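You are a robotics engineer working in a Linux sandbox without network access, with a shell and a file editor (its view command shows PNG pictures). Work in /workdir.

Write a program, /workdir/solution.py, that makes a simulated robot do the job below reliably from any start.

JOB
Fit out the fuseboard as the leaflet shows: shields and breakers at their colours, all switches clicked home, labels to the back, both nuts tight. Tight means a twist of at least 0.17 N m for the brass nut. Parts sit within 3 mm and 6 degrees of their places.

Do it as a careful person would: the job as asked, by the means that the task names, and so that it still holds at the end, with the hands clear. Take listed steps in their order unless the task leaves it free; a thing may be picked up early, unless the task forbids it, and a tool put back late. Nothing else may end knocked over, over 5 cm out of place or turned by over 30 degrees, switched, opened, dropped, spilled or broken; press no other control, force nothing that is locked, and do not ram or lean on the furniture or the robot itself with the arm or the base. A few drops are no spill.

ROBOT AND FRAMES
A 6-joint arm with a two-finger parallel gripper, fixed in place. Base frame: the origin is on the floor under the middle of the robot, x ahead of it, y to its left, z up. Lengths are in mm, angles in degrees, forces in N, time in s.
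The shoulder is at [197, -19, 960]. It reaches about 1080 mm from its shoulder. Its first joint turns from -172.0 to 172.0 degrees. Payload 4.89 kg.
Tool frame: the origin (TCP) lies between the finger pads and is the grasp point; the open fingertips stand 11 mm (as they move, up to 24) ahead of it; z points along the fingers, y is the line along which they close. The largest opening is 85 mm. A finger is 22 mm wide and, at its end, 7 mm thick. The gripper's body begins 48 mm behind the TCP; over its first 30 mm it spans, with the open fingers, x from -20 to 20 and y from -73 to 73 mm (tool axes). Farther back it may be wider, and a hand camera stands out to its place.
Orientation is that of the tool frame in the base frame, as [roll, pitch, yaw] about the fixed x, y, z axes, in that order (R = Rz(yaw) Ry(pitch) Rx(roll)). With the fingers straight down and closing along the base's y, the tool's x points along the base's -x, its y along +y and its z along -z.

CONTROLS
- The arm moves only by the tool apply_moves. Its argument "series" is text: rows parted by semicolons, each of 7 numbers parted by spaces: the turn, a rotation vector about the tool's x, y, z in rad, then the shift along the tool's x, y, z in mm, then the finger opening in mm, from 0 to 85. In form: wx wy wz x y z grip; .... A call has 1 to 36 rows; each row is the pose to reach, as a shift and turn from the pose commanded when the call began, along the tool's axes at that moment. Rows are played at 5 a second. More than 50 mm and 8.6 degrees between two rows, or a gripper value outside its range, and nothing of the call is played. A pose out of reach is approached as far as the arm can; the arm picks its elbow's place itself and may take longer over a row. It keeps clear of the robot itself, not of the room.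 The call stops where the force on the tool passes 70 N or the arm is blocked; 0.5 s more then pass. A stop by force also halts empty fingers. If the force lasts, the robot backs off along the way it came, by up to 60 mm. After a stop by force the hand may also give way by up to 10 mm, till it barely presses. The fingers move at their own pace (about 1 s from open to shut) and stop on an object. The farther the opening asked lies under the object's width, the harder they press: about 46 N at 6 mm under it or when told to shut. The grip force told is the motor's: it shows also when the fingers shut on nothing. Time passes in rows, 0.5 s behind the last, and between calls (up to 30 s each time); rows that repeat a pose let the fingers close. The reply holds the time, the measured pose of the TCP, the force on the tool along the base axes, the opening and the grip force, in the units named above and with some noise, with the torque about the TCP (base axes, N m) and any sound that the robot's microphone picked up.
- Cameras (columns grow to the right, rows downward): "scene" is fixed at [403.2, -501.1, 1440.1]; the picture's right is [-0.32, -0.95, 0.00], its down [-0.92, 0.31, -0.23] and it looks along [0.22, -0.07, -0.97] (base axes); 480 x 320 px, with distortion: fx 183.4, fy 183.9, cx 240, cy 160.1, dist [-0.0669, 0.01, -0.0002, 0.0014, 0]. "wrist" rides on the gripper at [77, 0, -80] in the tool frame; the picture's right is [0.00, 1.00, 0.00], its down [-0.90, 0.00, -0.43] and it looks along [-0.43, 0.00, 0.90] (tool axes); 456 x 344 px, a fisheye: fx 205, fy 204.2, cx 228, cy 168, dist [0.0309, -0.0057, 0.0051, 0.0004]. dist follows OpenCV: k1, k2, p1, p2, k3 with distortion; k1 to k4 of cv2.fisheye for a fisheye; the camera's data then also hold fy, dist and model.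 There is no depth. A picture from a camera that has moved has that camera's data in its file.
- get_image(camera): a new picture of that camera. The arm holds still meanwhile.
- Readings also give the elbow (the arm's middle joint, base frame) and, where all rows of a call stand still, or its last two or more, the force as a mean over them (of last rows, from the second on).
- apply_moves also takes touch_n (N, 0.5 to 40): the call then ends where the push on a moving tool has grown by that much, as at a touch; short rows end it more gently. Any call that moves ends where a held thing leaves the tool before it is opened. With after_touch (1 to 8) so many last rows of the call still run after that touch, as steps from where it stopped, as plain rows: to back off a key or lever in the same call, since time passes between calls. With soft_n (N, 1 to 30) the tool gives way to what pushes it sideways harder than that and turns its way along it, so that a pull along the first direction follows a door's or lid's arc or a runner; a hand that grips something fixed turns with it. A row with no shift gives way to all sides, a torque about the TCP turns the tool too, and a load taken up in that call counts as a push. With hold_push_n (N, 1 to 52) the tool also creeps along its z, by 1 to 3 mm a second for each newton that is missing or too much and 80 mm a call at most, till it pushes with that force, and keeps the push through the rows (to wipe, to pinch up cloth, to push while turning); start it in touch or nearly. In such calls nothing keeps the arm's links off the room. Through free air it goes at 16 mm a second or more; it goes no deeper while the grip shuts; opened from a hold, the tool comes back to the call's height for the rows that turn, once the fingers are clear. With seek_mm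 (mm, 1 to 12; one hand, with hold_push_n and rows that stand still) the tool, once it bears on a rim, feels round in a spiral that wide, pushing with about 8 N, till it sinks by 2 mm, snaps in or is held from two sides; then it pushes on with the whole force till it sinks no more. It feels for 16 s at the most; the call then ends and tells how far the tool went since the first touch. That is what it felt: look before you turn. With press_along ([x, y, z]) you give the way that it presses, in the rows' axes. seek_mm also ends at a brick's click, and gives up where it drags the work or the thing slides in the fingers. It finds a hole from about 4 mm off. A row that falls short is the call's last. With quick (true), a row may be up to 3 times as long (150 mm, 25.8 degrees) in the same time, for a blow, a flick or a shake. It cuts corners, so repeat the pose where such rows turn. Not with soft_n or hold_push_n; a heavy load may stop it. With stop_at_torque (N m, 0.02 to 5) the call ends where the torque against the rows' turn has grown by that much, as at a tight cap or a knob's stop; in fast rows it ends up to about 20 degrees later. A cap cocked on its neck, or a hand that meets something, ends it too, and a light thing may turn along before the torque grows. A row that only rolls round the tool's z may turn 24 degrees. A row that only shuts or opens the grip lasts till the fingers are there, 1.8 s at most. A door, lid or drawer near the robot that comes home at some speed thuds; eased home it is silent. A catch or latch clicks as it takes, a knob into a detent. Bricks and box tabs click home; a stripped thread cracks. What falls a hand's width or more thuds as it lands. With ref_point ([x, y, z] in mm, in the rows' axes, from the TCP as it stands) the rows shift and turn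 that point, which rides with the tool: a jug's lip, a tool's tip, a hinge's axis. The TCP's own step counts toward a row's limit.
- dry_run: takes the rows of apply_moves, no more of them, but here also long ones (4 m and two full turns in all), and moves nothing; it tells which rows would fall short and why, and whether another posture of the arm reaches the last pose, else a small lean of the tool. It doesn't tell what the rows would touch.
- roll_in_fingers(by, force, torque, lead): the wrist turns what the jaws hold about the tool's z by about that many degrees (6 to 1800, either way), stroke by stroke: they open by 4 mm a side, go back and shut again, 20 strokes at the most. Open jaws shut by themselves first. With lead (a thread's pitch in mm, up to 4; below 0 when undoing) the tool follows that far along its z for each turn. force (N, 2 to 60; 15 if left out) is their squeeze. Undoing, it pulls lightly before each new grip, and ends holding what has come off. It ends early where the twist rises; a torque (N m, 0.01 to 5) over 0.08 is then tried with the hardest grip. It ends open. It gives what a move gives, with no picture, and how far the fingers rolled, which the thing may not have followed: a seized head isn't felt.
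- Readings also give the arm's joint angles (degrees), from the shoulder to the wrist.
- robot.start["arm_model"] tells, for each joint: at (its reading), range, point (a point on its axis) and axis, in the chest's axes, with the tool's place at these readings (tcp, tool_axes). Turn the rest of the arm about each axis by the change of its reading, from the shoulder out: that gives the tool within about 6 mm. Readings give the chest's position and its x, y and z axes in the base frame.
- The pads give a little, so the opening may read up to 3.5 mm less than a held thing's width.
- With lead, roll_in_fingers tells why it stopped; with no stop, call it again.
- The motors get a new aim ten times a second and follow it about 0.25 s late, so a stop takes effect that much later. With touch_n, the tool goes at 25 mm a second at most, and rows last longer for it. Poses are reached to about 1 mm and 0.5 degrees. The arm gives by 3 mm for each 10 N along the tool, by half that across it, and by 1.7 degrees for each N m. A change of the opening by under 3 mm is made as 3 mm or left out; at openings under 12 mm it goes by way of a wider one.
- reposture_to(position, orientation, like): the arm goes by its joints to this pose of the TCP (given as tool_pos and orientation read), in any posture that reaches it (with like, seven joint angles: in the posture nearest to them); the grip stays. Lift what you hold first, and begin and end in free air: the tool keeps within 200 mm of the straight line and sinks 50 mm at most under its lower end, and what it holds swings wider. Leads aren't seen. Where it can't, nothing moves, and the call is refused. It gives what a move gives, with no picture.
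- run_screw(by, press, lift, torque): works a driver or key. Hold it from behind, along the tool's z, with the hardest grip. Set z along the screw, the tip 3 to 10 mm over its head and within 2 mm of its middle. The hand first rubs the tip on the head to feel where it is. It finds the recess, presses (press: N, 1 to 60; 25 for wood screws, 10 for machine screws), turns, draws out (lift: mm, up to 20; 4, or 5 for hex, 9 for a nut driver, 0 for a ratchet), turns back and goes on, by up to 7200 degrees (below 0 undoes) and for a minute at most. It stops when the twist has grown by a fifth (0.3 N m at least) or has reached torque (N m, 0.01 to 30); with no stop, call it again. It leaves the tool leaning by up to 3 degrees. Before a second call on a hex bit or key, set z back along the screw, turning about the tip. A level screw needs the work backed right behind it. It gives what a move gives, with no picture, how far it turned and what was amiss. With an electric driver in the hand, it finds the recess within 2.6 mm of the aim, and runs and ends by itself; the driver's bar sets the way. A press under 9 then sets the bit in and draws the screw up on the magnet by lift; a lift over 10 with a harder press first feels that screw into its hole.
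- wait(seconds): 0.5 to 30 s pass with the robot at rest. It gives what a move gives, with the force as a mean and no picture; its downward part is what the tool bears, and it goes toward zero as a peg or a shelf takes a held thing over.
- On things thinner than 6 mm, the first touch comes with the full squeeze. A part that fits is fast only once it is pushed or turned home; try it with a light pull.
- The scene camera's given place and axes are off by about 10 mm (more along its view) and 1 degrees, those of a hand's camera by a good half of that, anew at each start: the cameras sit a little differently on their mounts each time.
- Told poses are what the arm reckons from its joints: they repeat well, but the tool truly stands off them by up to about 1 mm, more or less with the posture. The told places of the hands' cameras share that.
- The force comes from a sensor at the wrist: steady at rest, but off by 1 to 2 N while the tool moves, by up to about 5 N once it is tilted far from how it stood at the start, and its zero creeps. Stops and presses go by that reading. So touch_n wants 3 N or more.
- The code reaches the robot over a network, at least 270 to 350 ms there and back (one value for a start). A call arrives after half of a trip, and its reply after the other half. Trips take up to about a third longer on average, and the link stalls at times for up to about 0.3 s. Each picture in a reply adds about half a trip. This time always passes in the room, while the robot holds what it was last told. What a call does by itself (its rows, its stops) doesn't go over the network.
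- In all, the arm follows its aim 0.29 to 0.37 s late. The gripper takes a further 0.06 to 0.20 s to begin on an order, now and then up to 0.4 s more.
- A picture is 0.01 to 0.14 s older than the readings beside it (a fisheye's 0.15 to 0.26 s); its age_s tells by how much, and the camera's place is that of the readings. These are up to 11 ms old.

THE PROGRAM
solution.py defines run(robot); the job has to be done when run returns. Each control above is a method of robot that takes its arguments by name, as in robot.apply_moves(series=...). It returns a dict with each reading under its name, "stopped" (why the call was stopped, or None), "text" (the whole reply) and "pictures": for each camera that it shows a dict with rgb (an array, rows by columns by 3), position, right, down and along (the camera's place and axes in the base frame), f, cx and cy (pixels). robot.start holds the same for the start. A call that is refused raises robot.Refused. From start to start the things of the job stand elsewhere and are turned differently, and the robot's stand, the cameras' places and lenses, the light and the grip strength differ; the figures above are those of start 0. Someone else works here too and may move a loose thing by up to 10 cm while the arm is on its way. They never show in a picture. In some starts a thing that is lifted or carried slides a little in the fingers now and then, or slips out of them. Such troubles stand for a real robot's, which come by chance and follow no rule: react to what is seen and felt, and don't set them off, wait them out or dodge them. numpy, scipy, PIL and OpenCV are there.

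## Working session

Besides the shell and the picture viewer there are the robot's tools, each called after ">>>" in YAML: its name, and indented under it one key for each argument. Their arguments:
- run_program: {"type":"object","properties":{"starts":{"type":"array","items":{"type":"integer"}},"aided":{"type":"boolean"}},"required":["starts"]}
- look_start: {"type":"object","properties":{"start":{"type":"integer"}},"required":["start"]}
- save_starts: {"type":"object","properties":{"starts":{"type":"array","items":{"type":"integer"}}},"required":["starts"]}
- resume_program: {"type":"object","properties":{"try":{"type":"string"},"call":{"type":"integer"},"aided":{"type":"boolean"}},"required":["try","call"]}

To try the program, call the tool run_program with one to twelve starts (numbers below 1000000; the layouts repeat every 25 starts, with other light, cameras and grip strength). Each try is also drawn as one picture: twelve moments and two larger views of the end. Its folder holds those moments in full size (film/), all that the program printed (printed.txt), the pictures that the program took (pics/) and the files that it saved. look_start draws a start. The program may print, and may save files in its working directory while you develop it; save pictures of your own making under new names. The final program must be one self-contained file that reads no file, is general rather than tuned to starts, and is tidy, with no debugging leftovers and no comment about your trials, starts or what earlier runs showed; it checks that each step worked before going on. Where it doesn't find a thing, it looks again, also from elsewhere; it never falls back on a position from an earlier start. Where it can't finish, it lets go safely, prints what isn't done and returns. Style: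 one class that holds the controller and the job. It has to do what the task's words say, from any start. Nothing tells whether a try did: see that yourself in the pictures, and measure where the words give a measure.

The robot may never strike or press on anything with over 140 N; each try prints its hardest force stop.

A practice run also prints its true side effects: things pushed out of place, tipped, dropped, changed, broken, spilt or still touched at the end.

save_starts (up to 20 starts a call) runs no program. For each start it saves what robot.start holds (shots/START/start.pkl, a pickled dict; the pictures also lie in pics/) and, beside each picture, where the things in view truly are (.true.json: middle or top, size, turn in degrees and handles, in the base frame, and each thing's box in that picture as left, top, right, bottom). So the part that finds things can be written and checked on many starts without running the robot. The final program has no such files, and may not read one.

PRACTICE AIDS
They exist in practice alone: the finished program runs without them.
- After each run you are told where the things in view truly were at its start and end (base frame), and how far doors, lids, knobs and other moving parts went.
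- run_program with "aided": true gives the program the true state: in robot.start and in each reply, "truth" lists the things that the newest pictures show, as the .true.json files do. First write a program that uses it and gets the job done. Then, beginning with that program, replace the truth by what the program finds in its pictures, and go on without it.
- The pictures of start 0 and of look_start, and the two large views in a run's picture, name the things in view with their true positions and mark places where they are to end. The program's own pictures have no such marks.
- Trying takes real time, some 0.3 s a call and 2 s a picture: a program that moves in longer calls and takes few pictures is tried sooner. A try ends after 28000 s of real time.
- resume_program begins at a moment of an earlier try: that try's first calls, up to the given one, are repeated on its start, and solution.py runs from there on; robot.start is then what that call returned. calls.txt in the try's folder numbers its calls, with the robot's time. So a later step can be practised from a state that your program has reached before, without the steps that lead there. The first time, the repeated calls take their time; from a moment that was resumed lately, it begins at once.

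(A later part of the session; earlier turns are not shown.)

```bash
cd /workdir/dev; cat p4_search.py
```

```text
# ------------------------------------------------------------------------------- finding the parts

MAT = np.array([(x, y, 0) for x in range(-360, 361, 20) for y in range(-225, 91, 20)])
SURE, LIKELY = 0.72, 0.6
ANY_HUE = (-999, 999, 1)
# Each look of a material: what lies behind it, then hue, saturation and brightness against the mat
# as lowest value, highest value and the softness of those limits.
LOOKS = {
    'green': [('any', (100, 155, 10), (0.2, 2, 0.08), (0.3, 9, 0.1))],
    'red': [('any', (-15, 10.5, 4), (0.36, 2, 0.08), (0.55, 9, 0.1))],
    'yellow': [('any', (40.5, 66, 2.5), (0.3, 2, 0.04), (0.85, 9, 0.1)), ('mat', (38, 66, 3), (0.2, 2, 0.05), (0.8, 9, 0.1))],
    'blue': [('any', (200, 240, 8), (0.24, 2, 0.08), (0.4, 9, 0.1))],
    'orange': [('any', (11, 28, 2.5), (0.32, 2, 0.06), (1.08, 9, 0.12)), ('mat', (11, 31, 3), (0.45, 2, 0.2), (0.8, 9, 0.1))],
    'white': [('any', ANY_HUE, (-1, 0.14, 0.04), (1.15, 9, 0.15))],
    'dark': [('any', ANY_HUE, (-1, 0.14, 0.05), (-1, 0.72, 0.2)), ('any', (19, 330, 5), (-1, 2, 1), (-1, 0.6, 0.15)),
             ('mat', ANY_HUE, (-1, 2, 1), (-1, 0.62, 0.2)), ('stand', ANY_HUE, (-1, 0.42, 0.1), (-1, 0.85, 0.15))],
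    'brass': [('any', (37.5, 58, 2), (0.4, 2, 0.08), (0.5, 9, 0.1)), ('mat', (34, 58, 3), (0.2, 2, 0.08), (0.45, 9, 0.1))],
    'grey': [('any', ANY_HUE, (-1, 0.14, 0.05), (1.0, 9, 0.3)), ('table', ANY_HUE, (-1, 0.16, 0.05), (0.6, 9, 0.15)),
             ('stand', ANY_HUE, (-1, 0.14, 0.05), (0.7, 9, 0.15))],
    'brown': [('any', (14, 29.5, 2.5), (0.27, 2, 0.06), (0.2, 1.2, 0.1))],
}


def depth_of(view, blocks):
    """The distance to the nearest block at each pixel."""
    depth = np.full(view.rays.shape[:2], np.inf, np.float32)
    corners = corners_of(blocks)
    outlines = project(view, np.concatenate([corners, (corners + corners[:, [1, 3, 0, 2, 5, 7, 4, 6]]) / 2], 1))
    for block, outline in zip(blocks, outlines):
        (left, top), (right, bottom) = np.maximum(outline.min(0) - 6, 0), np.maximum(outline.max(0) + 7, 0)
        patch = np.s_[int(top):int(bottom), int(left):int(right)]
        rays = view.rays[patch]
        reach = reach_of(view.camera[:3, 3], rays.reshape(-1, 3), block[None]).reshape(rays.shape[:2])
        depth[patch] = np.minimum(depth[patch], reach)
    return depth


def prepare(view, board, grey):
    """Work out what the fixed things hide in a view, and its colours against the mat's grey.
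    The grey of an earlier view serves where this one shows too little of the mat."""
    pixels = np.dstack(np.indices(view.rgb.shape[:2])[::-1])
    view.rays = rays_of(view, pixels).astype(np.float32)
    fixed = placed(board, np.vstack([BOARD.boxes, TRAY.boxes[1:]]))
    view.blind = ~in_picture(view, pixels) | np.isfinite(depth_of(view, view.hand + np.r_[0, 0, 0, 1, 1, 1, [0] * 9]))
    view.depth = depth_of(view, fixed)
    stand, over_mat = np.isfinite(view.depth), np.isfinite(depth_of(view, placed(board, box(373, (-236, 98), (-1, 0))[None])))
    view.behind = {'stand': stand, 'mat': over_mat & ~stand, 'table': ~over_mat & ~stand}
    mat = colours_at(view, apply(board, MAT), fixed) + 5
    if grey is not None:
        balanced = mat / grey
        mat = mat[np.ptp(balanced, axis=1) < 0.13 * balanced.max(1)]
    elif len(mat):
        mat = mat[mat[:, 2] / mat[:, 0] > np.percentile(mat[:, 2] / mat[:, 0], 55)]
    view.grey = np.median(mat[mat[:, 1] >= np.percentile(mat[:, 1], 40)], 0) if len(mat) > 12 else grey
    hue, saturation, value = cv2.split(cv2.cvtColor(cv2.GaussianBlur((view.rgb + 5) / view.grey.astype(np.float32),
                                                                     (0, 0), 0.6), cv2.COLOR_RGB2HSV))
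    view.features, view.maps = ((hue + 30) % 360 - 30, saturation, value), {}
    return view


def material_map(view, material):
    """From -1 to 1, how well each pixel suits a material."""
    if material not in view.maps:
        if material == 'label':
            fits = [material_map(view, colour) for colour in COLOURS]
        else:
            fits = []
            for behind, *limits in LOOKS[material]:
                fit = np.min([np.minimum(x - low, high - x) / soft for x, (low, high, soft) in zip(view.features, limits)], 0)
                fits.append(fit if behind == 'any' else np.where(view.behind[behind], fit, -1))
        view.maps[material] = np.clip(np.max(fits, 0), -1, 1).astype(np.float32)
    return view.maps[material]


def edge_maps(view):
    """For six directions, how much each pixel looks like an edge that runs that way."""
    if 'edges' not in view.maps:
        tone = cv2.GaussianBlur(np.log(view.rgb + 30), (0, 0), 0.9)
        dx, dy = (cv2.Sobel(tone, -1, *order, scale=0.125) for order in ((1, 0), (0, 1)))
        xx, xy, yy = (cv2.transform(a * b, np.full((1, 3), 1 / 3)) for a, b in ((dx, dx), (dx, dy), (dy, dy)))
        across = [np.sqrt(abs(float(s * s) * xx - float(2 * s * c) * xy + float(c * c) * yy)) for c, s, _ in spokes(12)[:6]]
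        ridges = [np.tanh(np.maximum(across[k] - across[k - 3] - 0.004, 0) / 0.035) for k in range(6)]
        view.maps['edges'] = [cv2.GaussianBlur(m, (0, 0), 1.0) - 0.7 * cv2.blur(m, (15, 15)) for m in ridges]
    return view.maps['edges']


def evidence_for(view, shape, others):
    """The edge maps and those of a shape's materials, one under the other, without what other things
    account for."""
    used, layer = np.unique(shape.skin[:, 7].astype(int), return_inverse=True)
    theirs = depth_of(view, others)
    taken = cv2.dilate((theirs < view.depth).astype(np.uint8), np.ones((3, 3), np.uint8)) > 0
    maps = [np.where(taken, np.minimum(m, 0), m) for m in (material_map(view, MATERIALS[k]) for k in used)]
    depth = np.where(view.blind, 0, np.minimum(np.minimum(view.depth, theirs), 1e4)).astype(np.float32)
    main = np.maximum(maps[list(used).index(MATERIALS.index(shape.material))], np.minimum(np.max(maps, 0), 0.4))
    return Record(view=view, maps=np.vstack(edge_maps(view) + maps), depth=depth, layer=6 + layer, main=main)


def sight(clue, seen, eyes, shape, places):
    """Pixels and distances of a shape's samples for a stack of poses, and how much each one counts."""
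    points = apply(seen, places)
    distance = np.sqrt(np.einsum('ijk,ijk->ij', points, points))
    pixels = np.clip(pixels_of(clue.view, points), 0, np.float32(clue.depth.shape[::-1]) - 1)
    weight = (cv2.remap(clue.depth, pixels, None, cv2.INTER_NEAREST) > distance - 3) * (200 / np.maximum(distance, 130)) ** 2
    body, outer = np.float32(shape.boxes[0]), ~inside(places, shape.boxes[0], 0.1)
    if outer.any() and shape is not COVER:
        slowness = 1 / (eyes[:, None] - places[outer] + 1e-6)
        middle, spread = (body[:3] - places[outer]) * slowness, body[3:] * abs(slowness)
        near = np.maximum.reduce(np.moveaxis(middle - spread, -1, 0).copy())
        weight[:, outer] *= (near < 0) | (near > np.minimum.reduce(np.moveaxis(middle + spread, -1, 0).copy()))
    return pixels, distance, weight


def tally(clues, poses, shape, every=1):
    """For each pose: how much of the area seen suits the shape's materials, that area, how much of
    the edge length seen lies on edges, and that length."""
    skin, edges = np.float32(shape.skin[::every]), np.float32(shape.edges[::every])
    sums = np.zeros((4, len(poses)))
    for clue in clues:
        seen, height = np.float32(inv(clue.view.camera) @ poses), len(clue.depth)
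        eyes = -(seen[:, None, :3, 3] @ seen[:, :3, :3])[:, 0]
        pixels, distance, weight = sight(clue, seen, eyes, shape, skin[:, :3])
        area = weight * skin[:, 6] * np.maximum(eyes @ skin[:, 3:6].T - dot(skin[:, :3], skin[:, 3:6]), 0) / distance
        pixels[..., 1] += height * clue.layer[::every]
        sums[:2] += dot(area, sample(clue.maps, pixels)), area.sum(1)

        pixels, distance, weight = sight(clue, seen, eyes, shape, edges[:, :3])
        one, other = (eyes @ edges[:, k:k + 3].T - dot(edges[:, :3], edges[:, k:k + 3]) for k in (6, 9))
        dx, dy = np.moveaxis(pixels_of(clue.view, apply(seen, edges[:, :3] + edges[:, 3:6])) - pixels, -1, 0)
        shows = np.where(edges[:, 12] > 0, one * other < 0, np.maximum(one, other) > 0.1 * distance)
        length = weight * shows * edges[:, 13] * np.minimum(np.hypot(dx, dy) * distance / 200, 1)
        pixels[..., 1] += height * (np.rint(np.arctan2(dy, dx) * (6 / np.pi)) % 6)
        sums[2:] += dot(length, sample(clue.maps, pixels)), length.sum(1)
    return every * sums


def climb(score, poses, steps, axes=range(6), arm=25.0):
    """Move each pose uphill on a score, in shrinking steps along and about its own axes."""
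    probes, best = np.eye(6)[list(axes)] * np.r_[1, 1, 1, [57.3 / arm] * 3], score(poses)
    for step in steps:
        tried = poses[:, None] @ twist(step * np.vstack([probes, -probes]))
        values = score(tried.reshape(-1, 4, 4)).reshape(len(poses), -1)
        plus, minus = np.split(values, 2, 1)
        bend = np.maximum(2 * best[:, None] - plus - minus, abs(plus - minus).max(1, keepdims=True) / 3 + 1e-6)
        joint = poses @ twist(step * np.clip((plus - minus) / (2 * bend), -1, 1) @ probes)
        tried = np.concatenate([poses[:, None], joint[:, None], tried], 1)
        values = np.c_[best, score(joint), values]
        poses, best = tried[np.arange(len(poses)), values.argmax(1)], values.max(1)
    return poses, best


def seeds_for(clues, points, count):
    """The points, well apart, at which most views show a shape's main material."""
    total, weight = np.full(len(points), -0.5), np.full(len(points), 0.5)
    for clue in clues:
        blurred = cv2.GaussianBlur(clue.main, (0, 0), 3) - 0.5 * (cv2.blur(clue.main, (71, 71)) + 1)
        distance = norm(points - clue.view.camera[:3, 3], axis=1)
        column, row = np.clip(project(clue.view, points).round().astype(int), 0, np.array(blurred.shape[::-1]) - 1).T
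        seen = (clue.depth[row, column] > distance) * (250 / np.maximum(distance, 200)) ** 2
        total, weight = total + seen * blurred[row, column], weight + seen
    rating, seeds = total / weight, []
    while len(seeds) < count and rating.max(initial=-1) > -0.1:
        seeds.append(points[rating.argmax()])
        rating[norm((points - seeds[-1]) * (1, 1, 0.6), axis=1) < 20] = -1
    return seeds


def nearest_views(views, point, count):
    """The views that show a point best."""
    showing = [view for view in views if in_picture(view, project(view, point), 12)
               and not view.blind[tuple(project(view, point)[::-1].astype(int))]]
    return sorted(showing, key=lambda view: norm(view.camera[:3, 3] - point))[:count]


def sunk(board, poses, shape):
    """How far poses put a shape's body into the table or the fixed things."""
    body = shape.boxes[0]
    points = apply(inv(board) @ poses, body[:3] + body[3:] * np.vstack([CORNERS, EYE, -EYE]) * (0.8 if shape is NUT else 1))
    depth = (FIXED[:, 3:] - abs(points[:, :, None] - FIXED[:, :3])).min(-1).max(-1)
    return np.maximum(np.maximum(depth, TABLE - points[..., 2]).max(1) - 2, 0)


def best_of(poses, values, count, mm):
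    """The best poses that differ from each other by some distance or a like turn."""
    chosen, values = [], values.copy()
    while len(chosen) < count and np.isfinite(values.max()):
        chosen.append(poses[values.argmax()])
        values[norm((poses - chosen[-1])[:, :3] * (20, 20, 20, 1), axis=(1, 2)) < mm] = -np.inf
    return np.array(chosen)


def merit_of(clues, board, shape, poses, every=1):
    """How well the pictures bear out each of some poses of a shape."""
    suited, area, edged, length = tally(clues, poses, shape, every)
    return suited + 14 * (edged - 0.28 * length) - (0.04 * area + 40) * sunk(board, poses, shape)


def judge(clues, board, shape, blocks, T, **freedom):
    """A thing at a pose that is refined on its edges, with its marks of quality."""
    T, share = fit_edges([clue.view for clue in clues], T, shape, blocks, (3, 2.5, 2, 1.5, 1.5), **freedom)
    suited, area, edged, length = tally(clues, T[None], shape)[:, 0]
    quality = (suited / (area + 100) + 2 * edged / (length + 20) + share) / 3 - sunk(board, T[None], shape)[0] / 30
    return Record(shape=shape, pose=T, quality=quality, share=share, area=area,
                  merit=merit_of(clues, board, shape, T[None])[0])


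def locate(clues, board, shape, blocks, starts, rough=True):
    """The best fit of a shape that can be reached from some starting poses."""
    score, sparse = (partial(merit_of, clues, board, shape, every=every) for every in (1, 1 if shape is NUT else 3))
    arm = min(norm(shape.boxes[0, 3:]), 90)
    values = np.concatenate([sparse(starts[k:k + 1000]) for k in range(0, len(starts), 1000)])
    for keep, steps in ((30, (7, 5)), (12, (4, 4, 3)), (6, (2.5, 2)))[0 if rough else 1:]:
        starts, values = climb(sparse, best_of(starts, values, keep, 2 * steps[0]), steps, arm=arm)
    starts = best_of(starts, values, 3, 5)
    if shape.kind in ('breaker', 'main', 'nut'):
        middle = shift(*shape.boxes[0, :3])
        starts = np.vstack([starts, starts[0] @ middle @ twist(180 * np.eye(6)[3:]) @ inv(middle)])
    options = [judge(clues, board, shape, blocks, T) for T in best_of(*climb(score, starts, (2, 1.5, 1), arm=arm), 3, 4)]
    return max(options, key=lambda option: option.merit)


def follow(views, board, shape, others, T):
    """A thing found again at or near a pose. The cover may also hang on one stud or both."""
    clues = [evidence_for(view, shape, blocks_of(others)) for view in views]
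    solid = np.vstack([placed(board, FIXED), blocks_of(others)])
    steps = np.vstack([np.zeros(6), 9 * np.eye(6), -9 * np.eye(6)])
    if shape is COVER:
        steps = np.vstack([steps, [(0, 0, z, 0, tilt, 0) for z, tilt in ((12, 4.5), (12, -4.5), (24, 0), (30, 0))]])
    options = [judge(clues, board, shape, solid, T), locate(clues, board, shape, solid, T @ twist(steps), rough=False)]
    if len(views) > 1 and shape is not COVER and max(option.quality for option in options) < SURE:
        options.append(locate(clues, board, shape, solid, stances_at(apply(T, shape.boxes[0, :3]), shape)))
    return max(options, key=lambda option: option.merit + 0.03 * abs(option.merit) * (option is options[0]))


def follow_in_hand(view, board, shape, others, T):
    """A held thing found again. One view tells little of its distance, so that is kept unless the
    thing has clearly slid, which it does mostly downwards and only in the plane of the pads."""
    clues, solid, hold = [evidence_for(view, shape, blocks_of(others))], blocks_of(others), inv(T) @ view.tool
    x, _, z = apply(inv(view.tool), T[:3, 3]) - CAMERA_MOUNT[:3, 3]
    sight_line = pose(hold[:3, :3] @ turn('y', np.degrees(np.arctan2(x, z))))
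    spread = (0.02, 0.3, 0.02, 0.3, 0.1, 0.2) if shape is COVER else (0.5, 0.3, 0.04, 0.05, 0.15, 0.1)
    kept = judge(clues, board, shape, solid, T, spread=spread, frame=sight_line)

    def score(poses):
        aside = norm((poses[:, :2, 3] - T[:2, 3]), axis=1)
        return merit_of(clues, board, shape, poses) - 0.02 * kept.area * aside

    slides = twist([(x, 0, z, 0, tilt, 0) for x in (-5, 0, 5) for z in (0, 4, 8, 13) for tilt in (-16, -8, 0, 8, 16)])
    tools, values = climb(lambda tools: score(tools @ inv(hold)), view.tool @ slides, (3, 2, 1), (0, 2, 4))
    upright = pose(T[:3, :3].T @ turn('z', heading_of(view.tool[:3, 1]) - 90), hold[:3, 3])
    options = [judge(clues, board, shape, solid, start, spread=(0.1, 0.3, 3, 0.1, 1, 0.1), frame=upright)
               for start in [T] + list(best_of(tools, values, 3, 3) @ inv(hold))]
    slid = max(options, key=lambda option: option.quality)
    return slid if slid.quality > kept.quality + (0.13 if apart(T, kept.pose)[0] < 1.5 else -0.03) else kept


def settle(views, T, shape, blocks):
    """A pose refined in some views, and set level if that suits them about as well."""
    T, share = fit_edges(views, T, shape, blocks, (2, 1.5, 1.5), (2, 2, 2, 1, 1, 1))
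    k = abs(T[2, :3]).argmax()
    tipped = np.cross(np.sign(T[2, k]) * T[:3, k], UP)
    if norm(tipped) > 0.14 or shape is NUT and k != 2:
        return T
    flat = pose(Rotation.from_rotvec(np.arcsin(norm(tipped)) * tipped / (norm(tipped) + 1e-9)).as_matrix() @ T[:3, :3], T[:3, 3])
    flat, flat_share = fit_edges(views, flat, shape, blocks, (2, 1.5, 1.5), (2, 2, 2, 1e-3, 1e-3, 1), pose(flat[:3, :3].T))
    return flat if flat_share > share - 0.04 else T


def label_of(views, breaker, others):
    """How well a breaker's label and toggle suit each colour, summed over the area seen."""
    skin = BREAKER.skin[BREAKER.skin[:, 7] == MATERIALS.index('label')]
    points, normals = apply(breaker.pose, skin[:, :3]), skin[:, 3:6] @ breaker.pose[:3, :3].T
    total = np.zeros(len(COLOURS))
    for view in views:
        towards, pixels = view.camera[:3, 3] - points, project(view, points)
        distance = norm(towards, axis=1)
        shown = in_picture(view, pixels) & unhidden(view, points, blocks_of(others + [breaker]))
        weight = shown * np.maximum(dot(towards, normals) / distance - 0.2, 0) * (200 / distance) ** 2
        total += [weight @ (sample(material_map(view, colour), pixels[None])[0] + 1) for colour in COLOURS]
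    return total


def stances_at(point, shape):
    """Poses of a shape in all its stances and headings, with its body's middle at or near a point."""
    headings = turn('z', np.arange(0, shape.turns, 20)[:, None])
    rotations = np.vstack([headings @ stance for stance in shape.stances])
    offsets = np.vstack([np.zeros(3), 0.4 * norm(shape.boxes[0, 3:]) * spokes(6)])
    return (pose(rotations[:, None], point + offsets) @ shift(*-shape.boxes[0, :3])).reshape(-1, 4, 4)


def search(views, board, shape, others, points, likely, count):
    """Up to so many things of a shape, best first: at one of some likely poses or with their bodies
    near some of the points."""
    found, tries, likely = [], 4 * count + 6, list(likely)
    while tries > 0 and sum(thing.quality > SURE for thing in found) < count:
        blocks = blocks_of(others + [thing for thing in found if thing.quality > LIKELY])
        clues = {id(view): evidence_for(view, shape, blocks) for view in views}
        solid = np.vstack([placed(board, FIXED), blocks])
        seeds = [] if likely else seeds_for(clues.values(), points, tries)
        tries = tries if likely else len(seeds)
        while likely or seeds:
            if likely:
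                starts = likely.pop(0)
                seed = starts[:, :3, 3].mean(0)
            else:
                seed, tries = seeds.pop(0), tries - 1
                starts, points = stances_at(seed, shape), points[norm((points - seed) * (1, 1, 0.6), axis=1) > 16]
            near = [clues[id(view)] for view in nearest_views(views, seed, 5)]
            if len(near) > 1:
                found.append(locate(near, board, shape, solid, starts))
                if found[-1].quality > LIKELY:
                    break
    return sorted((thing for thing in found if thing.quality > LIKELY), key=lambda thing: -thing.quality)[:count]
```

```bash
cd /workdir/dev; cat p5_planning.py footer.py build.py
```

```text
# --------------------------------------------------------------------------------------- planning

# What the hand has to keep out of besides the job's things: the table top, the neighbours on the
# bench to the left of the tray and behind it, and the leaflet that leans behind the board.
BENCH = np.array([box(900, 600, (-60, TABLE)), box((-515, -426), (3, 115), (TABLE, 12)),
                  box((-700, -515), (-5, 105), (TABLE, 25)), box((-700, -555), (-20, 110), (TABLE, 150)),
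                  box((-700, -210), (300, 450), (TABLE, 330))])
LEAFLET_FOOT, LEAFLET = pose(turn('x', -15), (10, 135, TABLE)), box(215, (0, 120), (0, 340))[None]
STANDOFF, MOST_LEAN, AMPLE = 65.0, 62.0, 6.0
HAND_BODY = np.vstack([PALM + (0, 0, 0, 2, 2, 2), CAMERA_CASE + (0, 0, 0, 4, 4, 4)])
OPEN_HAND = np.vstack([finger_boxes(85), HAND_BODY])
HALF_TURNS = pose(turn('z', [[0], [180]]))


def furniture(board):
    return np.vstack([placed(board, np.vstack([FIXED, BENCH])), placed(board @ LEAFLET_FOOT, LEAFLET)])


def separation(a, b):
    """How far apart paired blocks are at the least; below zero where they overlap."""
    own, theirs = a[:, 6:].reshape(-1, 3, 3), b[:, 6:].reshape(-1, 3, 3)
    across = np.cross(own[:, :, None], theirs[:, None]).reshape(-1, 9, 3)
    axes = np.concatenate([own, theirs, across / np.maximum(norm(across, axis=2, keepdims=True), 1e-3)], 1)
    spans = sum((abs(axes @ frame.swapaxes(1, 2)) @ half[..., None])[..., 0]
                for frame, half in ((own, a[:, 3:6]), (theirs, b[:, 3:6])))
    gaps = abs(axes @ (a[:, :3] - b[:, :3])[..., None])[..., 0] - spans
    return np.where(dot(axes, axes) > 0.9, gaps, -np.inf).max(1)


def room_of(stacks, obstacles, enough=AMPLE):
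    """How far each stack of blocks keeps from the obstacles, up to what is enough."""
    blocks = stacks.reshape(-1, 15).astype(np.float32)
    room, radius = np.full(len(blocks), enough, np.float32), norm(blocks[:, 3:6], axis=1) + enough
    for obstacle in obstacles.astype(np.float32):
        outside = np.maximum(abs((blocks[:, :3] - obstacle[:3]) @ obstacle[6:].reshape(3, 3).T) - obstacle[3:6], 0)
        near = np.flatnonzero(np.einsum('ij,ij->i', outside, outside) < radius ** 2)
        if len(near):
            room[near] = np.minimum(room[near], separation(blocks[near], np.broadcast_to(obstacle, (len(near), 15))))
    return room.reshape(stacks.shape[:2]).min(1)


def hand_room(tools, boxes, obstacles, enough=AMPLE):
    """The room that the hand and the arm have at some tool poses; far below zero where one is out of reach."""
    joints = joints_for(tools)
    reached, room = allowed(joints), np.full(len(tools), -99.0)
    links = arm_chain(joints[reached])[1]
    arm = np.concatenate([links, np.broadcast_to(np.r_[45, 45, 45, EYE.ravel()], links.shape[:2] + (12,))], -1)
    hand = placed(tools[reached], np.broadcast_to(boxes, (len(tools),) + boxes.shape[-2:])[reached])
    room[reached] = room_of(np.concatenate([hand, arm], 1), obstacles, enough)
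    return room


def backed_off(tools, mm=STANDOFF):
    return tools @ shift(0, 0, -mm)


def grasp_room(tools, boxes, obstacles, least):
    """The hand's room at grasps and on the way to them."""
    room = hand_room(tools, boxes, obstacles)
    for mm in (STANDOFF / 3, STANDOFF):
        free = room >= least
        room[free] = np.minimum(room[free], hand_room(backed_off(tools[free], mm), boxes[free], obstacles))
    return room


def hold_table(rows):
    """Ways to hold a part: the tool's pose in the part's frame, the width gripped, the opening to
    come and go with, the boxes that the hand then fills, and how good a hold it is."""
    poses, width, opening, merit = (np.array(column) for column in zip(*rows))
    boxes = {key: np.vstack([finger_boxes(*key), HAND_BODY]) for key in set(zip(width, opening))}
    return Record(pose=poses, width=width, opening=opening, merit=merit,
                  boxes=np.array([boxes[key] for key in zip(width, opening)]))


def seating_holds(width, tips, headings=(0, 180), sides=(0,), spare=(16, 9)):
    """Holds from straight above, with the fingertips at one of some heights on the part."""
    return hold_table([(pose(turn('z', heading) @ FINGERS_DOWN, (0, y, tip + fingertip(width))), width, width + extra,
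                        0.1 * extra - rank) for heading, y, (rank, tip), extra
                       in itertools.product(headings, sides, enumerate(tips), spare)])


def free_holds(shape, pinches, least_area):
    """Holds from all round. A pinch is a frame and a box in it that the pads take by its faces along y."""
    pad = np.array([(x, 0, -z) for x in (-9, -4.5, 0, 4.5, 9) for z in range(2, 36, 3)])
    rows = []
    for rank, frame, solid in pinches:
        width, size = 2 * solid[4], norm(solid[[3, 5]])
        ways = pose(turn('y', np.arange(0, 360, 15)[:, None]), solid[:3])
        slides = pose(EYE, [(x, 0, z) for x in (-7, 0, 7) for z in np.arange(4 - size, size, size / 6)])
        tips = (ways[:, None] @ slides).reshape(-1, 4, 4)
        touch = inside(apply(tips, pad), solid)
        area = 13.5 * touch.sum(1)
        tips, touch, area = tips[area >= least_area], touch[area >= least_area], area[area >= least_area]
        off_centre = norm((apply(tips, pad) * touch[..., None]).sum(1) / touch.sum(1)[:, None] - solid[:3], axis=1)
        merit = np.minimum(area / least_area, 2.5) - off_centre / 8 - rank
        for extra, flip in itertools.product((16, 9), HALF_TURNS):
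            tools = backed_off(pose(frame) @ tips @ flip, fingertip(width))
            room = np.minimum(room_of(placed(tools, finger_boxes(width + extra)), placed(pose(), shape.boxes[1:])),
                              room_of(placed(tools, HAND_BODY), placed(pose(), shape.boxes)))
            rows += [(tool, width, width + extra, value + 0.1 * extra) for tool, value in zip(tools[room > 2], merit[room > 2])]
    return hold_table(rows)


def box_pinches(shape):
    """By the ends or the sides of the body; a switch also from its toggle to between its blades."""
    body = shape.boxes[0]
    pinches = [(0, EYE, body), (0.5, turn('z', 90), body[[0, 1, 2, 4, 3, 5]])]
    if len(shape.boxes) > 1:
        toggle = shape.boxes[1]
        pinches.append((1, turn('x', 90), box(body[3], (body[2] - body[5], toggle[2] + toggle[5]), 12)))
    return pinches


SEATING = {'shield': seating_holds(58, [0]), 'breaker': seating_holds(52, [7.5, 13]), 'main': seating_holds(52, [9, 16]),
           'nut': seating_holds(24.6, [-3.5], range(0, 360, 15)), 'cover': seating_holds(20.3, [-1], sides=(38.85, -38.85), spare=(22, 12))}
HANDLING = {shape.kind: free_holds(shape, box_pinches(shape), area) for shape, area in ((SHIELDS[0], 130), (BREAKER, 170), (MAIN, 220))}
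HANDLING['nut'] = free_holds(NUT, [(0, turn('z', a), box(2.2, 12.3, (-6.2, 10.5))) for a in range(0, 180, 20)], 40)
HANDLING['cover'] = SEATING['cover']


def moves_for(part, holds, rests, fixed, others, least):
    """Ways to take a part and put it at one of some rests, best first and one for each rest."""
    obstacles = np.vstack([fixed, others])
    lifted = placed(pose(EYE, np.outer((8, 18, 30), UP)) @ part.pose, part.shape.boxes)
    lowered = placed(pose(EYE, np.outer((4, 20, 40), UP))[:, None] @ rests, part.shape.boxes[:2])
    rests = rests[room_of(np.hstack(lowered), others) > -1.5]
    if not len(rests) or room_of(lifted, others).min() < least - 4.5:
        return
    picks = part.pose @ holds.pose
    usable = lean(-picks[:, :3, 2]) < MOST_LEAN
    for tried in part.failed:
        mm, degrees = apart(tried, picks)
        usable &= (mm > 5) | (degrees > 20)
    room = np.full(len(picks), -99.0)
    room[usable] = grasp_room(picks[usable], holds.boxes[usable], obstacles, least)
    free = np.flatnonzero(room >= least)
    leaning = lean(-np.einsum('rij,hj->hri', rests[:, :3, :3], holds.pose[free, :3, 2]))
    merit = (holds.merit + 0.6 * room - (lean(-picks[:, :3, 2]) / 35) ** 2)[free, None] - (leaning / 35) ** 2
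    merit -= norm(rests[:, :3, 3] - part.pose[:3, 3], axis=1) / 250
    order = np.argsort(-merit, axis=None)
    order, offered = order[leaning.ravel()[order] < MOST_LEAN], set()
    for batch in (order[:300], order[300:2000:5], order[2000::len(order) // 500 + 1]):
        row, rest = np.unravel_index(batch, merit.shape)
        hold = free[row]
        puts = rests[rest] @ holds.pose[hold]
        space, wrist = grasp_room(puts, holds.boxes[hold], obstacles, least), joints_for(puts)[:, 5]
        swing = abs(wrist - joints_for(picks[hold])[:, 5]) + abs(wrist) / 2
        value = np.where(space >= least, merit[row, rest] + 0.6 * space - swing / 150, -np.inf)
        for k in np.argsort(-value)[:np.isfinite(value).sum()]:
            if rest[k] not in offered:
                offered.add(rest[k])
                yield Record(part=part, rest=rests[rest[k]], hold=holds.pose[hold[k]], width=holds.width[hold[k]],
                             opening=holds.opening[hold[k]], boxes=holds.boxes[hold[k]])


def slots_for(shape):
    """Where a switch stands in a rack or its holder, in the board frame."""
    spots = {'breaker': [(x + dx, y, RACK_TOP) for x, y in RACKS for dx in (-60, 0, 60)], 'main': [(*HOLDER, HOLDER_TOP)]}
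    return pose(EYE, np.reshape(spots.get(shape.kind, []), (-1, 3)) + (shape.boxes[0, 5] - shape.boxes[0, 2]) * UP)


def mat_rests(board, part, stances, obstacles):
    """Poses of a part in some stances on a few free spots of the mat."""
    spots = apply(board, [(x, y, 0) for x in range(-330, 331, 12) for y in range(-195, 62, 12)])
    probes = placed(pose(EYE, spots + 20 * UP), box(0, 0, 12)[None])
    room = room_of(probes, obstacles[obstacles[:, 2] + obstacles[:, 5] > board[2, 3] + 2], 70.0)
    rating = np.where(room > part.shape.boxes[0, 3:].max() + 10, room - norm(spots - part.pose[:3, 3], axis=1) / 30, -np.inf)
    rotations = np.vstack([board[:3, :3] @ turn('z', np.arange(0, 360, 30)[:, None]) @ stance for stance in stances])
    stood = pose(rotations, -corners_of(placed(pose(rotations), part.shape.boxes))[..., 2].min((1, 2))[:, None] * UP)
    rests = (best_of(pose(EYE, spots), rating, 4, 50).reshape(-1, 1, 4, 4) @ stood).reshape(-1, 4, 4)
    return rests[room_of(placed(pose(EYE, 14 * UP) @ rests, part.shape.boxes), obstacles, 12.0) > 8]


def plan(part, homes, board, others, least, steps):
    """The first of so many moves that bring a part to one of its homes; or None."""
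    fixed, shape = furniture(board), part.shape
    if steps == 1:
        return next(moves_for(part, SEATING[shape.kind], homes, fixed, others, least), None)
    if steps == 2 and len(slots_for(shape)):
        rests = (board @ slots_for(shape)[:, None] @ HALF_TURNS).reshape(-1, 4, 4)
    elif shape is COVER:
        return None
    else:
        rests = mat_rests(board, part, STANDING if steps == 2 else ON_SIDE, np.vstack([fixed, others]))
    for move in itertools.islice(moves_for(part, HANDLING[shape.kind], rests, fixed, others, least), 6):
        if homes is None or plan(Record(shape=shape, pose=move.rest, failed=[]), homes, board, others, least, steps - 1):
            move.slotted = steps == 2 and len(slots_for(shape)) > 0
            return move
    return None


def within_reach(T):
    """The pose, drawn in towards the robot or swung to its front as far as the arm needs."""
    inward, swing = np.indices((26, 13)).reshape(2, -1, 1)
    swung = pose(turn('z', swing), ARM_ROOT) @ shift(*-ARM_ROOT)
    options = swung @ pose(EYE, inward / 100 * (ARM_ROOT - T[:3, 3]) * (1, 1, 0)) @ T
    return options[np.where(allowed(joints_for(options)), (inward + 1.7 * swing)[:, 0], np.inf).argmin()]


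def route(start, goal, boxes, obstacles):
    """Tool poses that rise as far as needed, swing over on a straight track and sink to the goal; or None."""
    best = (-1.0, None)
    for rise in (0, 25, 50, 80, 120, 170, 230):
        top = max(start[2, 3], goal[2, 3]) + rise
        first, last = (within_reach(moved(T, (top - T[2, 3]) * UP)) for T in (start, goal))
        ends = joints_for(np.array([first, last]))
        if np.isnan(ends).any():
            continue
        count = max(len(joint_line(*ends)), int(norm(last[:3, 3] - first[:3, 3]) / 36) + 1)
        shares = np.arange(1, 2 * count + 1)[:, None] / (2 * count)
        joints = ends[0] + shares * (ends[1] - ends[0])
        joints[:, 0] = np.maximum(joints[:, 0], swing_limit(joints) + 0.01)
        curved = arm_chain(joints)[0]
        straight = pose(curved[:, :3, :3], first[:3, 3] + shares * (last[:3, 3] - first[:3, 3]))
        for track in (straight, curved):
            room = hand_room(track, boxes, obstacles, 14.0).min()
            if room > best[0] and abs(np.diff(joints_for(track), axis=0)).max() < 25:
                best = (room, [first] * 2 + list(track[1::2]) + [last, goal])
            if best[0] >= 14:
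                return best[1]
    return best[1]


def vantages(board, point, near, obstacles, sides):
    """Tool poses, not far in the joints from a given one, whose camera looks down on a point from some sides."""
    options = np.array([[camera_at(point + turn('z', heading) @ (0.18 * height + ahead, side, height), heading, tilt)
                         for ahead, side in sides] for height in (170, 205, 250, 300) for tilt in (0, 15)
                        for heading in heading_of(board[:3, 0]) + np.arange(0, 360, 30)])
    room = hand_room(options.reshape(-1, 4, 4), OPEN_HAND, obstacles, 15.0).reshape(options.shape[:2]).min(1)
    effort = abs(joints_for(options[:, 0]) - joints_for(near)).max(1) + 5 * lean(-options[:, 0, :3, 2]) + 2 * options[:, 0, 2, 3]
    return list(options[np.where(room > 12, effort, np.inf).argmin()]) if room.max() > 12 else []


# ---- development wrapper
import time as _time, pickle as _pickle, traceback as _tb, os as _os
_LOG=open('log.txt','w')
_J=[None]; _LIMIT=2400
def _log(*a):
    _print('%4.0f'%getattr(_J[0],'now',0),*a,file=_LOG,flush=True)
def _bp(T):
    j=_J[0]; s=untwist(inv(j.board)@T); return '(%.1f %.1f %.1f|%.0f %.0f %.0f)'%tuple(s)
def _nm(sh): return sh.kind if sh.kind!='shield' else sh.material+'_sh'
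def _wrapf(name,fmt):
    f=globals()[name]
    def g(*a,**k):
        r=f(*a,**k); t=fmt(r,*a,**k)
        if t: _log('   ',name,t)
        return r
    globals()[name]=g
_TR=[None]
def _tr(shape,T):
    if not _TR[0]: return ''
    key={'main':'main','breaker':'breaker','nut':'brass nut','cover':'cover frame'}.get(shape.kind) or shape.material+' shield'
    c=[t for t in _TR[0] if key in t['name'] and 'centre' in t]
    if not c: return ' T?'
    t=min(c,key=lambda t:norm(np.array(t['centre'])-T[:3,3]))
    return ' ERR(%.0f %.0f %.0f t%.0f/%.0f)'%(*(_J[0].board[:3,:3].T@(T[:3,3]-t['centre'])),lean(T[:3,2]),t.get('tilt',-1))
class _Proxy:
    def __init__(s,r): s._r=r
    def __getattr__(s,n): return getattr(s._r,n)
    def get_image(s,**k):
        r=s._r.get_image(**k); _TR[0]=r.get('truth'); return r
def _cmp(T,r): return 'q%.2f a%.0f %s moved %.1f/%.1f'%(r.quality,r.area,_bp(r.pose),*apart(T,r.pose))+_tr(r.shape,r.pose)
_wrapf('follow',lambda r,views,board,shape,others,T: '%s v%s %s'%(_nm(shape),[v.n for v in views],_cmp(T,r)))
_wrapf('follow_in_hand',lambda r,view,board,shape,others,T: '%s v%d %s prior%s'%(_nm(shape),view.n,_cmp(T,r),_tr(shape,T)))
_wrapf('search',lambda r,views,board,shape,others,points,likely,count: count and '%s want %d: '%(_nm(shape),count)+' '.join('q%.2f%s'%(t.quality,_bp(t.pose)) for t in r))
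_print=print
def print(*a):
    if not str(a[0]).startswith('Trouble'): _print(*a)
    else: _log('print',*a)
class Dev(FuseboardJob):
    npic=0; ncall=0
    def note(s,reply):
        s.now=reply['time']; s.ncall+=1; r=super().note(reply)
        ex=[l for l in reply['text'].split('\n') if l.startswith(('heard','fingers rolled','the tool went'))]
        if (r or ex) and getattr(s,'board',None) is not None: _log('    call',_bp(s.tool)[:-1].split('|')[0]+')','F',(s.board[:3,:3].T@s.force).round(1),'g',s.gap,(r or '').replace('the force on the tool changed by as much as was asked','TOUCH').replace('it sank and bears again, or is held from two sides','SANK').replace('stopped in ','')[:60],*ex)
        return r
    def look(s):
        v=super().look(); s.npic+=1; v.n=s.npic
        _pickle.dump(dict(rgb=v.rgb.astype(np.uint8),told=v.told,camera=v.camera,tool=v.tool,hand=v.hand,lens=v.lens,focal=v.focal,centre=v.centre,grey=s.grey,board=s.board,truth=_TR[0],
            things=[(t.shape.kind,t.shape.material,t.pose) for t in s.things()]),open('v%03d.pkl'%v.n,'wb'))
        return v
    def find_board(s):
        r=super().find_board(); _log('board',untwist(s.board).round(1),untwist(s.correction).round(1)); return r
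    def refit_board(s,views):
        b=s.board; super().refit_board(views); _log('    refit',untwist(inv(b)@s.board)[[0,1,5]].round(2))
    def at_home(s,part,place):
        r=super().at_home(part,place); s.off=np.round(s.offset(part,place),1)
        if not r and s.off[0]<15: _log('    not home',place.name,s.off)
        return r
    def advance(s,place):
        if s.now>_LIMIT: raise RuntimeError('time')
        _log('== advance',place.name,'call',s.ncall+s.npic); super().advance(place)
        if place.part: _log('   DONE',place.name,s.off, '' if place.label is None else (place.part.label/place.part.label.sum()).round(2))
    def pick(s,move,views):
        _log('  pick',_nm(move.part.shape),_bp(move.part.pose),'w%.0f/%.0f lean %.0f/%.0f'%(move.width,move.opening,lean(-(move.part.pose@move.hold)[:3,2]),lean(-(move.rest@move.hold)[:3,2])),'->',_bp(move.rest))
        try: super().pick(move,views)
        finally: _log('    gap',s.gap,_bp(move.part.pose),_tr(move.part.shape,move.part.pose))
    def height_over(s,move):
        h=super().height_over(move); _log('    height %.1f F%.1f'%(h,s.force[2])); return h
    def click_home(s,part):
        super().click_home(part); _log('    fast',part.fast)
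    def audit(s): _log('== audit'); super().audit()
    def hunt(s): _log('== hunt',s.lost_at is not None); super().hunt()
    def recover(s):
        import sys; _log('!! TROUBLE',sys.exc_info()[1]); return super().recover()
def run(robot):
    t0=_time.time(); j=_J[0]=Dev(_Proxy(robot))
    try:
        if 'prepare_test' in globals(): prepare_test(j)
        j.run()
    except Exception:
        _log(_tb.format_exc()); print(_tb.format_exc()[-60:])
    print('robot %.0f s, real %.0f s, cpu %.0f s, %d calls, %d pics'%(j.now,_time.time()-t0,_time.process_time(),j.ncall,j.npic))
import sys,glob
parts=sorted(glob.glob('/workdir/dev/p[0-9]_*.py'))
src=''.join(open(p).read() for p in parts)
open('/workdir/dev/prog.py','w').write(src)
if 'final' in sys.argv: open('/workdir/solution.py','w').write(src)
if 'dev' in sys.argv: open('/workdir/solution.py','w').write(src+open('/workdir/dev/footer.py').read())
```

```bash
cd /workdir/dev; sed -n 1,290p p6_job.py
```

```text
# -------------------------------------------------------------------------------------------- job

CALIBRATION_VIEWS = (((-70, -70, 260), -90, 0), ((0, -190, 210), -90, 30), ((60, -40, 240), 0, 0), ((170, -40, 200), 0, 25),
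                     ((70, -70, 260), -90, 0), ((-60, -40, 240), 180, 0), ((-170, -40, 200), 180, 25))
OVER_BOARD = ((-110, -50), (0, -70), (110, -50))
OVER_TRAY = ((-210, -20), (-340, 0), (-440, -60), (-330, -130), (-440, -200), (-310, -250), (-200, -150), (-130, -250),
             (0, -200), (130, -260), (260, -270), (390, -250), (380, -130), (250, -150), (320, -50), (180, -70))
SEARCH_POINTS = np.array([(x, y, z) for x in range(-520, 400, 8) for y in range(-256, 230, 8) for z in (5, 20, 35, 50, 70, 100)
                          if (y < 140 or x < -200) and (z < 60 or abs(x) < 170 and abs(y) < 70)])
SHIELD_SEAT, BREAKER_SEAT, MAIN_SEAT, COVER_SEAT, NUT_SEAT, COVER_RELEASE = 42.0, 59.3, 57.0, 55.3, 71.8, 87.8
# How far above its seat a part stands when it begins to go in.
ENTRY = {'shield': 5.0, 'breaker': 23.5, 'main': 14.0, 'cover': 12.0, 'nut': 11.4}
NUT_TORQUE, ATTEMPTS, SEEN = 0.25, 18, 0.48


class Trouble(Exception):
    """A step went wrong; the job can go on after a new look."""


def places_to_fill():
    """The leaflet's steps in order, each with the poses in the board frame at which its part is home."""
    def place(name, shape, x, z, headings, label=None):
        return Record(name=name, shape=shape, homes=pose(turn('z', np.c_[headings]), (x, 0, z)), label=label, part=None)

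    return ([place(f'{COLOURS[k]} shield', SHIELDS[k], x, SHIELD_SEAT, [0, 180]) for k, x in enumerate(POCKETS)]
            + [place(f'{COLOURS[k]} breaker', BREAKER, x, BREAKER_SEAT, [0], k) for k, x in enumerate(POCKETS)]
            + [place('main switch', MAIN, MAIN_POCKET, MAIN_SEAT, [0]), place('cover frame', COVER, 0, COVER_SEAT, [0, 180])]
            + [place(f'{side} nut', NUT, x, NUT_SEAT, np.arange(0, 360, 15)) for side, x in (('left', -STUD), ('right', STUD))])


def likely_poses(shape):
    """Groups of poses, in the board frame, to try before a search by colour."""
    if shape is COVER:
        return [np.array([pose(turn('z', heading), (x, y, z)) for x in range(-120, 121, 15) for y in rows
                          for heading in range(-32, 33, 4)])
                for rows, z in ((range(-250, -109, 7), 6), (range(-130, 61, 10), 50), (range(-40, 41, 10), 90))]
    return [slot @ pose(turn('z', np.arange(0, 360, 15)[:, None, None].repeat(5, 1).reshape(-1, 1)),
                        np.tile(np.vstack([np.zeros(3), 10 * spokes(4)]), (24, 1))) for slot in slots_for(shape)]


class FuseboardJob:
    """Drives the robot, keeps track of the parts and fits them one by one."""

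    def __init__(self, robot):
        self.robot = robot
        self.clicks = 0
        self.note(robot.start)
        self.aim, self.grip = self.tool, 85.0
        self.correction, self.board, self.grey = pose(), None, None
        self.places, self.loose, self.held = places_to_fill(), [], None
        self.lost_at, self.surveys = None, 0

    # ------------------------------------------------------------------------------------- moving

    def note(self, reply):
        self.tool = pose(turn('xyz', reply['orientation']), reply['tool_pos'])
        self.gap, self.force = reply['finger_gap'], np.array(reply.get('mean force', reply['contact_force']))
        self.clicks += any(row.startswith('heard') and ('snap' in row or 'click' in row) for row in reply['text'].split('\n'))
        return reply['stopped'] or ('out of reach' if 'out of reach' in reply['text'] else None)

    def play(self, poses, **options):
        """Move through tool poses. Tells why the robot stopped short, if it did."""
        rows = [row for a, b in zip([self.aim] + list(poses), poses) for row in line(a, b, 45, 8.2)]
        for first in range(0, len(rows), 36):
            steps = untwist(inv(self.aim) @ np.array(rows[first:first + 36]))
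            series = '; '.join(' '.join(f'{v:.5f}' for v in (*np.radians(step[3:]), *step[:3], self.grip)) for step in steps)
            stopped = self.note(self.robot.apply_moves(series=series, **options))
            self.aim = self.tool if stopped else rows[first:first + 36][-1]
            if stopped:
                return stopped
        return None

    def glide(self, poses):
        """Move through free air, where the measured pose also keeps the commanded one true."""
        stopped = self.play(list(poses) + [poses[-1]])
        if stopped:
            raise Trouble(stopped)
        mm, degrees = apart(self.aim, self.tool)
        self.aim = self.aim @ twist((1 if mm > 2.5 or degrees > 1.5 else 0.3) * untwist(inv(self.aim) @ self.tool))

    def feel(self, goal, force, slow=0.0):
        """Move straight to a pose, the last stretch slowly, until a touch. Tells whether there was one."""
        start, way = self.aim, goal[:3, 3] - self.aim[:3, 3]
        direction = way / (norm(way) + 1e-9)
        brake = moved(goal, -min(slow, norm(way)) * direction)
        stopped = self.play(line(start, brake, 5, 2) + line(brake, goal, 1.5) + [goal], touch_n=force)
        if stopped and "row's line" in stopped:
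            self.aim = moved(goal, dot(self.tool[:3, 3] - goal[:3, 3], direction) * direction)
        return bool(stopped)

    def seek(self, force, width):
        """Press down and feel round for the hole."""
        down = [float(v) for v in -self.aim[2, :3]]
        self.play([self.aim] * 3, hold_push_n=force, seek_mm=width, press_along=down)
        self.aim = self.tool

        self.grip = min(opening, 85.0)
        self.play([self.aim])

    def travel(self, goal):
        """Go to a pose, high enough to pass over everything."""
        boxes = np.vstack([finger_boxes(min(self.grip, self.gap), max(self.grip, self.gap)), HAND_BODY])
        if self.held:
            corners = corners_of(placed(inv(self.held.hold), self.held.part.shape.boxes)).reshape(-1, 3)
            boxes = np.vstack([boxes, box(*zip(corners.min(0), corners.max(0)))])
        others = self.things(self.held and self.held.part)
        path = route(self.aim, goal, boxes, np.vstack([furniture(self.board), blocks_of(others)]))
        if path is None:
            raise Trouble('no clear way for the arm')
        self.glide(path)

    def swing(self, goal):
        """Go to a pose high over the bench by the joints' straight way."""
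        self.glide(joint_line(joints_for(self.aim), joints_for(within_reach(goal))))

    # ------------------------------------------------------------------------------------- seeing

    def look(self):
        view = view_of(self.robot.get_image(camera='wrist')['pictures']['wrist'], self.correction,
                       self.gap + (4 if self.held else 0))
        if self.board is not None:
            self.grey = prepare(view, self.board, self.grey).grey
        return view

    def find_board(self):
        """Look round for the board and calibrate the camera on it. Gives two views over it."""
        first = np.clip(heading_of(self.tool[:3, 3] - ARM_ROOT), -80, 45)
        for bearing in (first, -60, -85, -30, 0, 35, -70, -45):
            seen = []
            for side in (0, 70):
                self.swing(pose(turn('z', bearing), ARM_ROOT) @ camera_at((440, side, 220), 180, 15))
                seen.append(spot_board(self.look()))
                if seen[-1] is None:
                    break
            if seen[-1] is None or apart(*seen)[0] > 40:
                continue
            views = []
            for place in CALIBRATION_VIEWS:
                self.swing(level(seen[0]) @ camera_at(*place))
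                views.append(self.look())
            sightings = [(view, spot_board(view)) for view in views]
            sightings = [(view, T) for view, T in sightings if T is not None and apart(T, seen[0])[0] < 70]
            if len(sightings) < 3:
                continue
            board, correction = rough_calibration(sightings)
            for view in views:
                view.camera = view.told @ correction
            board, correction, share = calibrate(views, board, correction, (5, 4, 3, 2, 2, 2))
            if share > 0.75:
                self.board, self.correction = board, correction
                self.grey = prepare(views[0], board, None).grey
                return [views[0], prepare(views[4], board, self.grey)]
        raise Trouble('the board is not to be seen')

    def refit_board(self, views):
        """The tray lies loose on the bench: keep the board's pose up to date."""
        board, share = fit_edges(views, self.board, BOARD, blocks_of(self.things()), (4, 3, 2, 1.5, 1.5),
                                 (1, 1, 0.01, 0.002, 0.002, 0.3))
        if share > 0.45:
            for place in self.places:
                if place.part:
                    place.part.pose = board @ inv(self.board) @ place.part.pose
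            self.board = board

    def things(self, *left_out):
        fitted = [place.part for place in self.places if place.part]
        return [thing for thing in self.loose + fitted if not any(thing is other for other in left_out)]

    def survey(self, spots):
        """Views from above some spots of the tray."""
        views, self.grip = [], 85.0
        for x, y in spots:
            self.travel(within_reach(self.board @ camera_at((x, y, 220), -90)))
            views.append(self.look())
        return views

    def track(self, part, views):
        """Bring a part's pose up to date. Tells whether the views show it."""
        found = follow(views, self.board, part.shape, self.things(part), part.pose)
        if found.quality > SEEN:
            part.pose = found.pose
            if part.shape is BREAKER:
                part.label = 0.3 * part.label + label_of(views, part, self.things(part))
        return found.quality > SEEN

    def forget(self, part):
        self.loose, self.lost_at = [thing for thing in self.loose if thing is not part], part.pose[:3, 3]

    def take_stock(self, views, points):
        """Check on the loose parts that the views cover, and search them for those that are missing."""
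        for part in list(self.loose):
            near = [view for view in nearest_views(views, part.pose[:3, 3], 4) if apart(view.camera, part.pose)[0] < 300]
            if len(near) > 1 and not self.track(part, near):
                self.forget(part)
        for shape in (COVER, BREAKER, MAIN, *SHIELDS, NUT):
            missing = sum(place.shape is shape for place in self.places) - sum(thing.shape is shape for thing in self.things())
            likely = [self.board @ poses for poses in likely_poses(shape)] if missing else []
            for part in search(views, self.board, shape, self.things(), points, likely, missing):
                part.failed, part.fast = [], False
                part.label = label_of(views, part, self.things()) if shape is BREAKER else None
                self.loose.append(part)

    def hunt(self):
        """Look for missing parts where one was last seen, or else all over the tray from new spots."""
        points = apply(self.board, SEARCH_POINTS)
        if self.lost_at is not None:
            middle = np.clip(apply(inv(self.board), self.lost_at)[:2], (-400, -170), (320, 60))
            spots, points = middle + (0, -45) + 85 * spokes(5)[:, :2], points[norm((points - self.lost_at)[:, :2], axis=1) < 170]
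        else:
            self.surveys += 1
            spots = OVER_BOARD + OVER_TRAY + 35 * spokes(5)[2 * self.surveys % 5, :2]
        self.take_stock(self.survey(spots), points)
        self.lost_at = None

    def part_for(self, place):
        """The loose part that is meant for a place, if it is known."""
        home = self.board @ place.homes[0]
        parts = sorted((part for part in self.loose if part.shape is place.shape), key=lambda part: apart(home, part.pose)[0])
        if place.label is None or not parts:
            return parts[0] if parts else None
        labels = [other.label for other in self.places if other.label is not None and not other.part]
        shares = np.array([part.label[labels] / (part.label.sum() + 0.5) for part in parts])
        return next((parts[row] for row, column in zip(*linear_sum_assignment(shares, maximize=True))
                     if labels[column] == place.label), None)

    def inspect(self, part):
        """Look at a part and its neighbours closely, from two sides."""
        views, self.grip = [], 85.0
        obstacles = np.vstack([furniture(self.board), blocks_of(self.things())])
        sides = [(25, -110), (25, 110)] if part.shape is COVER else [(12, -55), (-12, 55)]
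        for vantage in vantages(self.board, part.pose[:3, 3], self.aim, obstacles, sides):
            self.travel(vantage)
            views.append(self.look())
        if not views or not self.track(part, views):
            self.forget(part)
            raise Trouble(f'a {part.shape.kind} is not where it was')
        for other in self.loose:
            if other is not part and apart(other.pose, part.pose)[0] < 90 and not self.track(other, views):
                self.forget(other)
        return views

    def audit(self):
        """Look over the fitted parts, and take up again any that does not show in its place."""
        views = self.survey(OVER_BOARD)
        self.refit_board(views)
        for place, above in itertools.zip_longest(self.places, self.places[6:12]):
            part = place.part
            if not part or above and above.part:
                continue
            if self.track(part, views) and self.at_home(part, place):
                part.pose = self.home_near(part.pose, place)
            else:
                place.part = None
                self.loose.append(part)

    def home_near(self, T, place):
        homes = self.board @ place.homes
        return homes[apart(homes, T)[1].argmin()]

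    def offset(self, part, place):
        """How far a part is from its nearest home: sideways, upwards and by its turn."""
        step = untwist(inv(self.home_near(part.pose, place)) @ part.pose)
        return norm(step[:2]), step[2], lean(part.pose[:3, 2]) if part.shape is NUT else norm(step[3:])

    def at_home(self, part, place):
        sideways, height, degrees = self.offset(part, place)
        return sideways < 2.8 and abs(height) < 2.8 and degrees < (12 if part.shape is NUT else 5.5)

    def engaged(self, part, place):
        """Whether a switch or nut is on its way home already, and only wants pressing or turning."""
        sideways, height, degrees = self.offset(part, place)
        return part.shape.kind in ('breaker', 'main', 'nut') and sideways < 3.5 and -4 < height < 9 and degrees < 14

    # ----------------------------------------------------------------------------------- handling

    def move_for(self, part, homes, least, ignored=None):
        others = blocks_of(self.things(part, ignored))
        for steps in (2, 3) if homes is None else (1, 2, 3):
            move = plan(part, homes, self.board, others, least, steps)
            if move:
                move.seats = steps == 1
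                return move
        return None

    def next_move(self, part, place):
        """The next move towards getting a part to its place, which may be to clear another out of the way."""
        homes = self.board @ shift(0, 0, COVER_RELEASE - COVER_SEAT if part.shape is COVER else 0) @ place.homes
```

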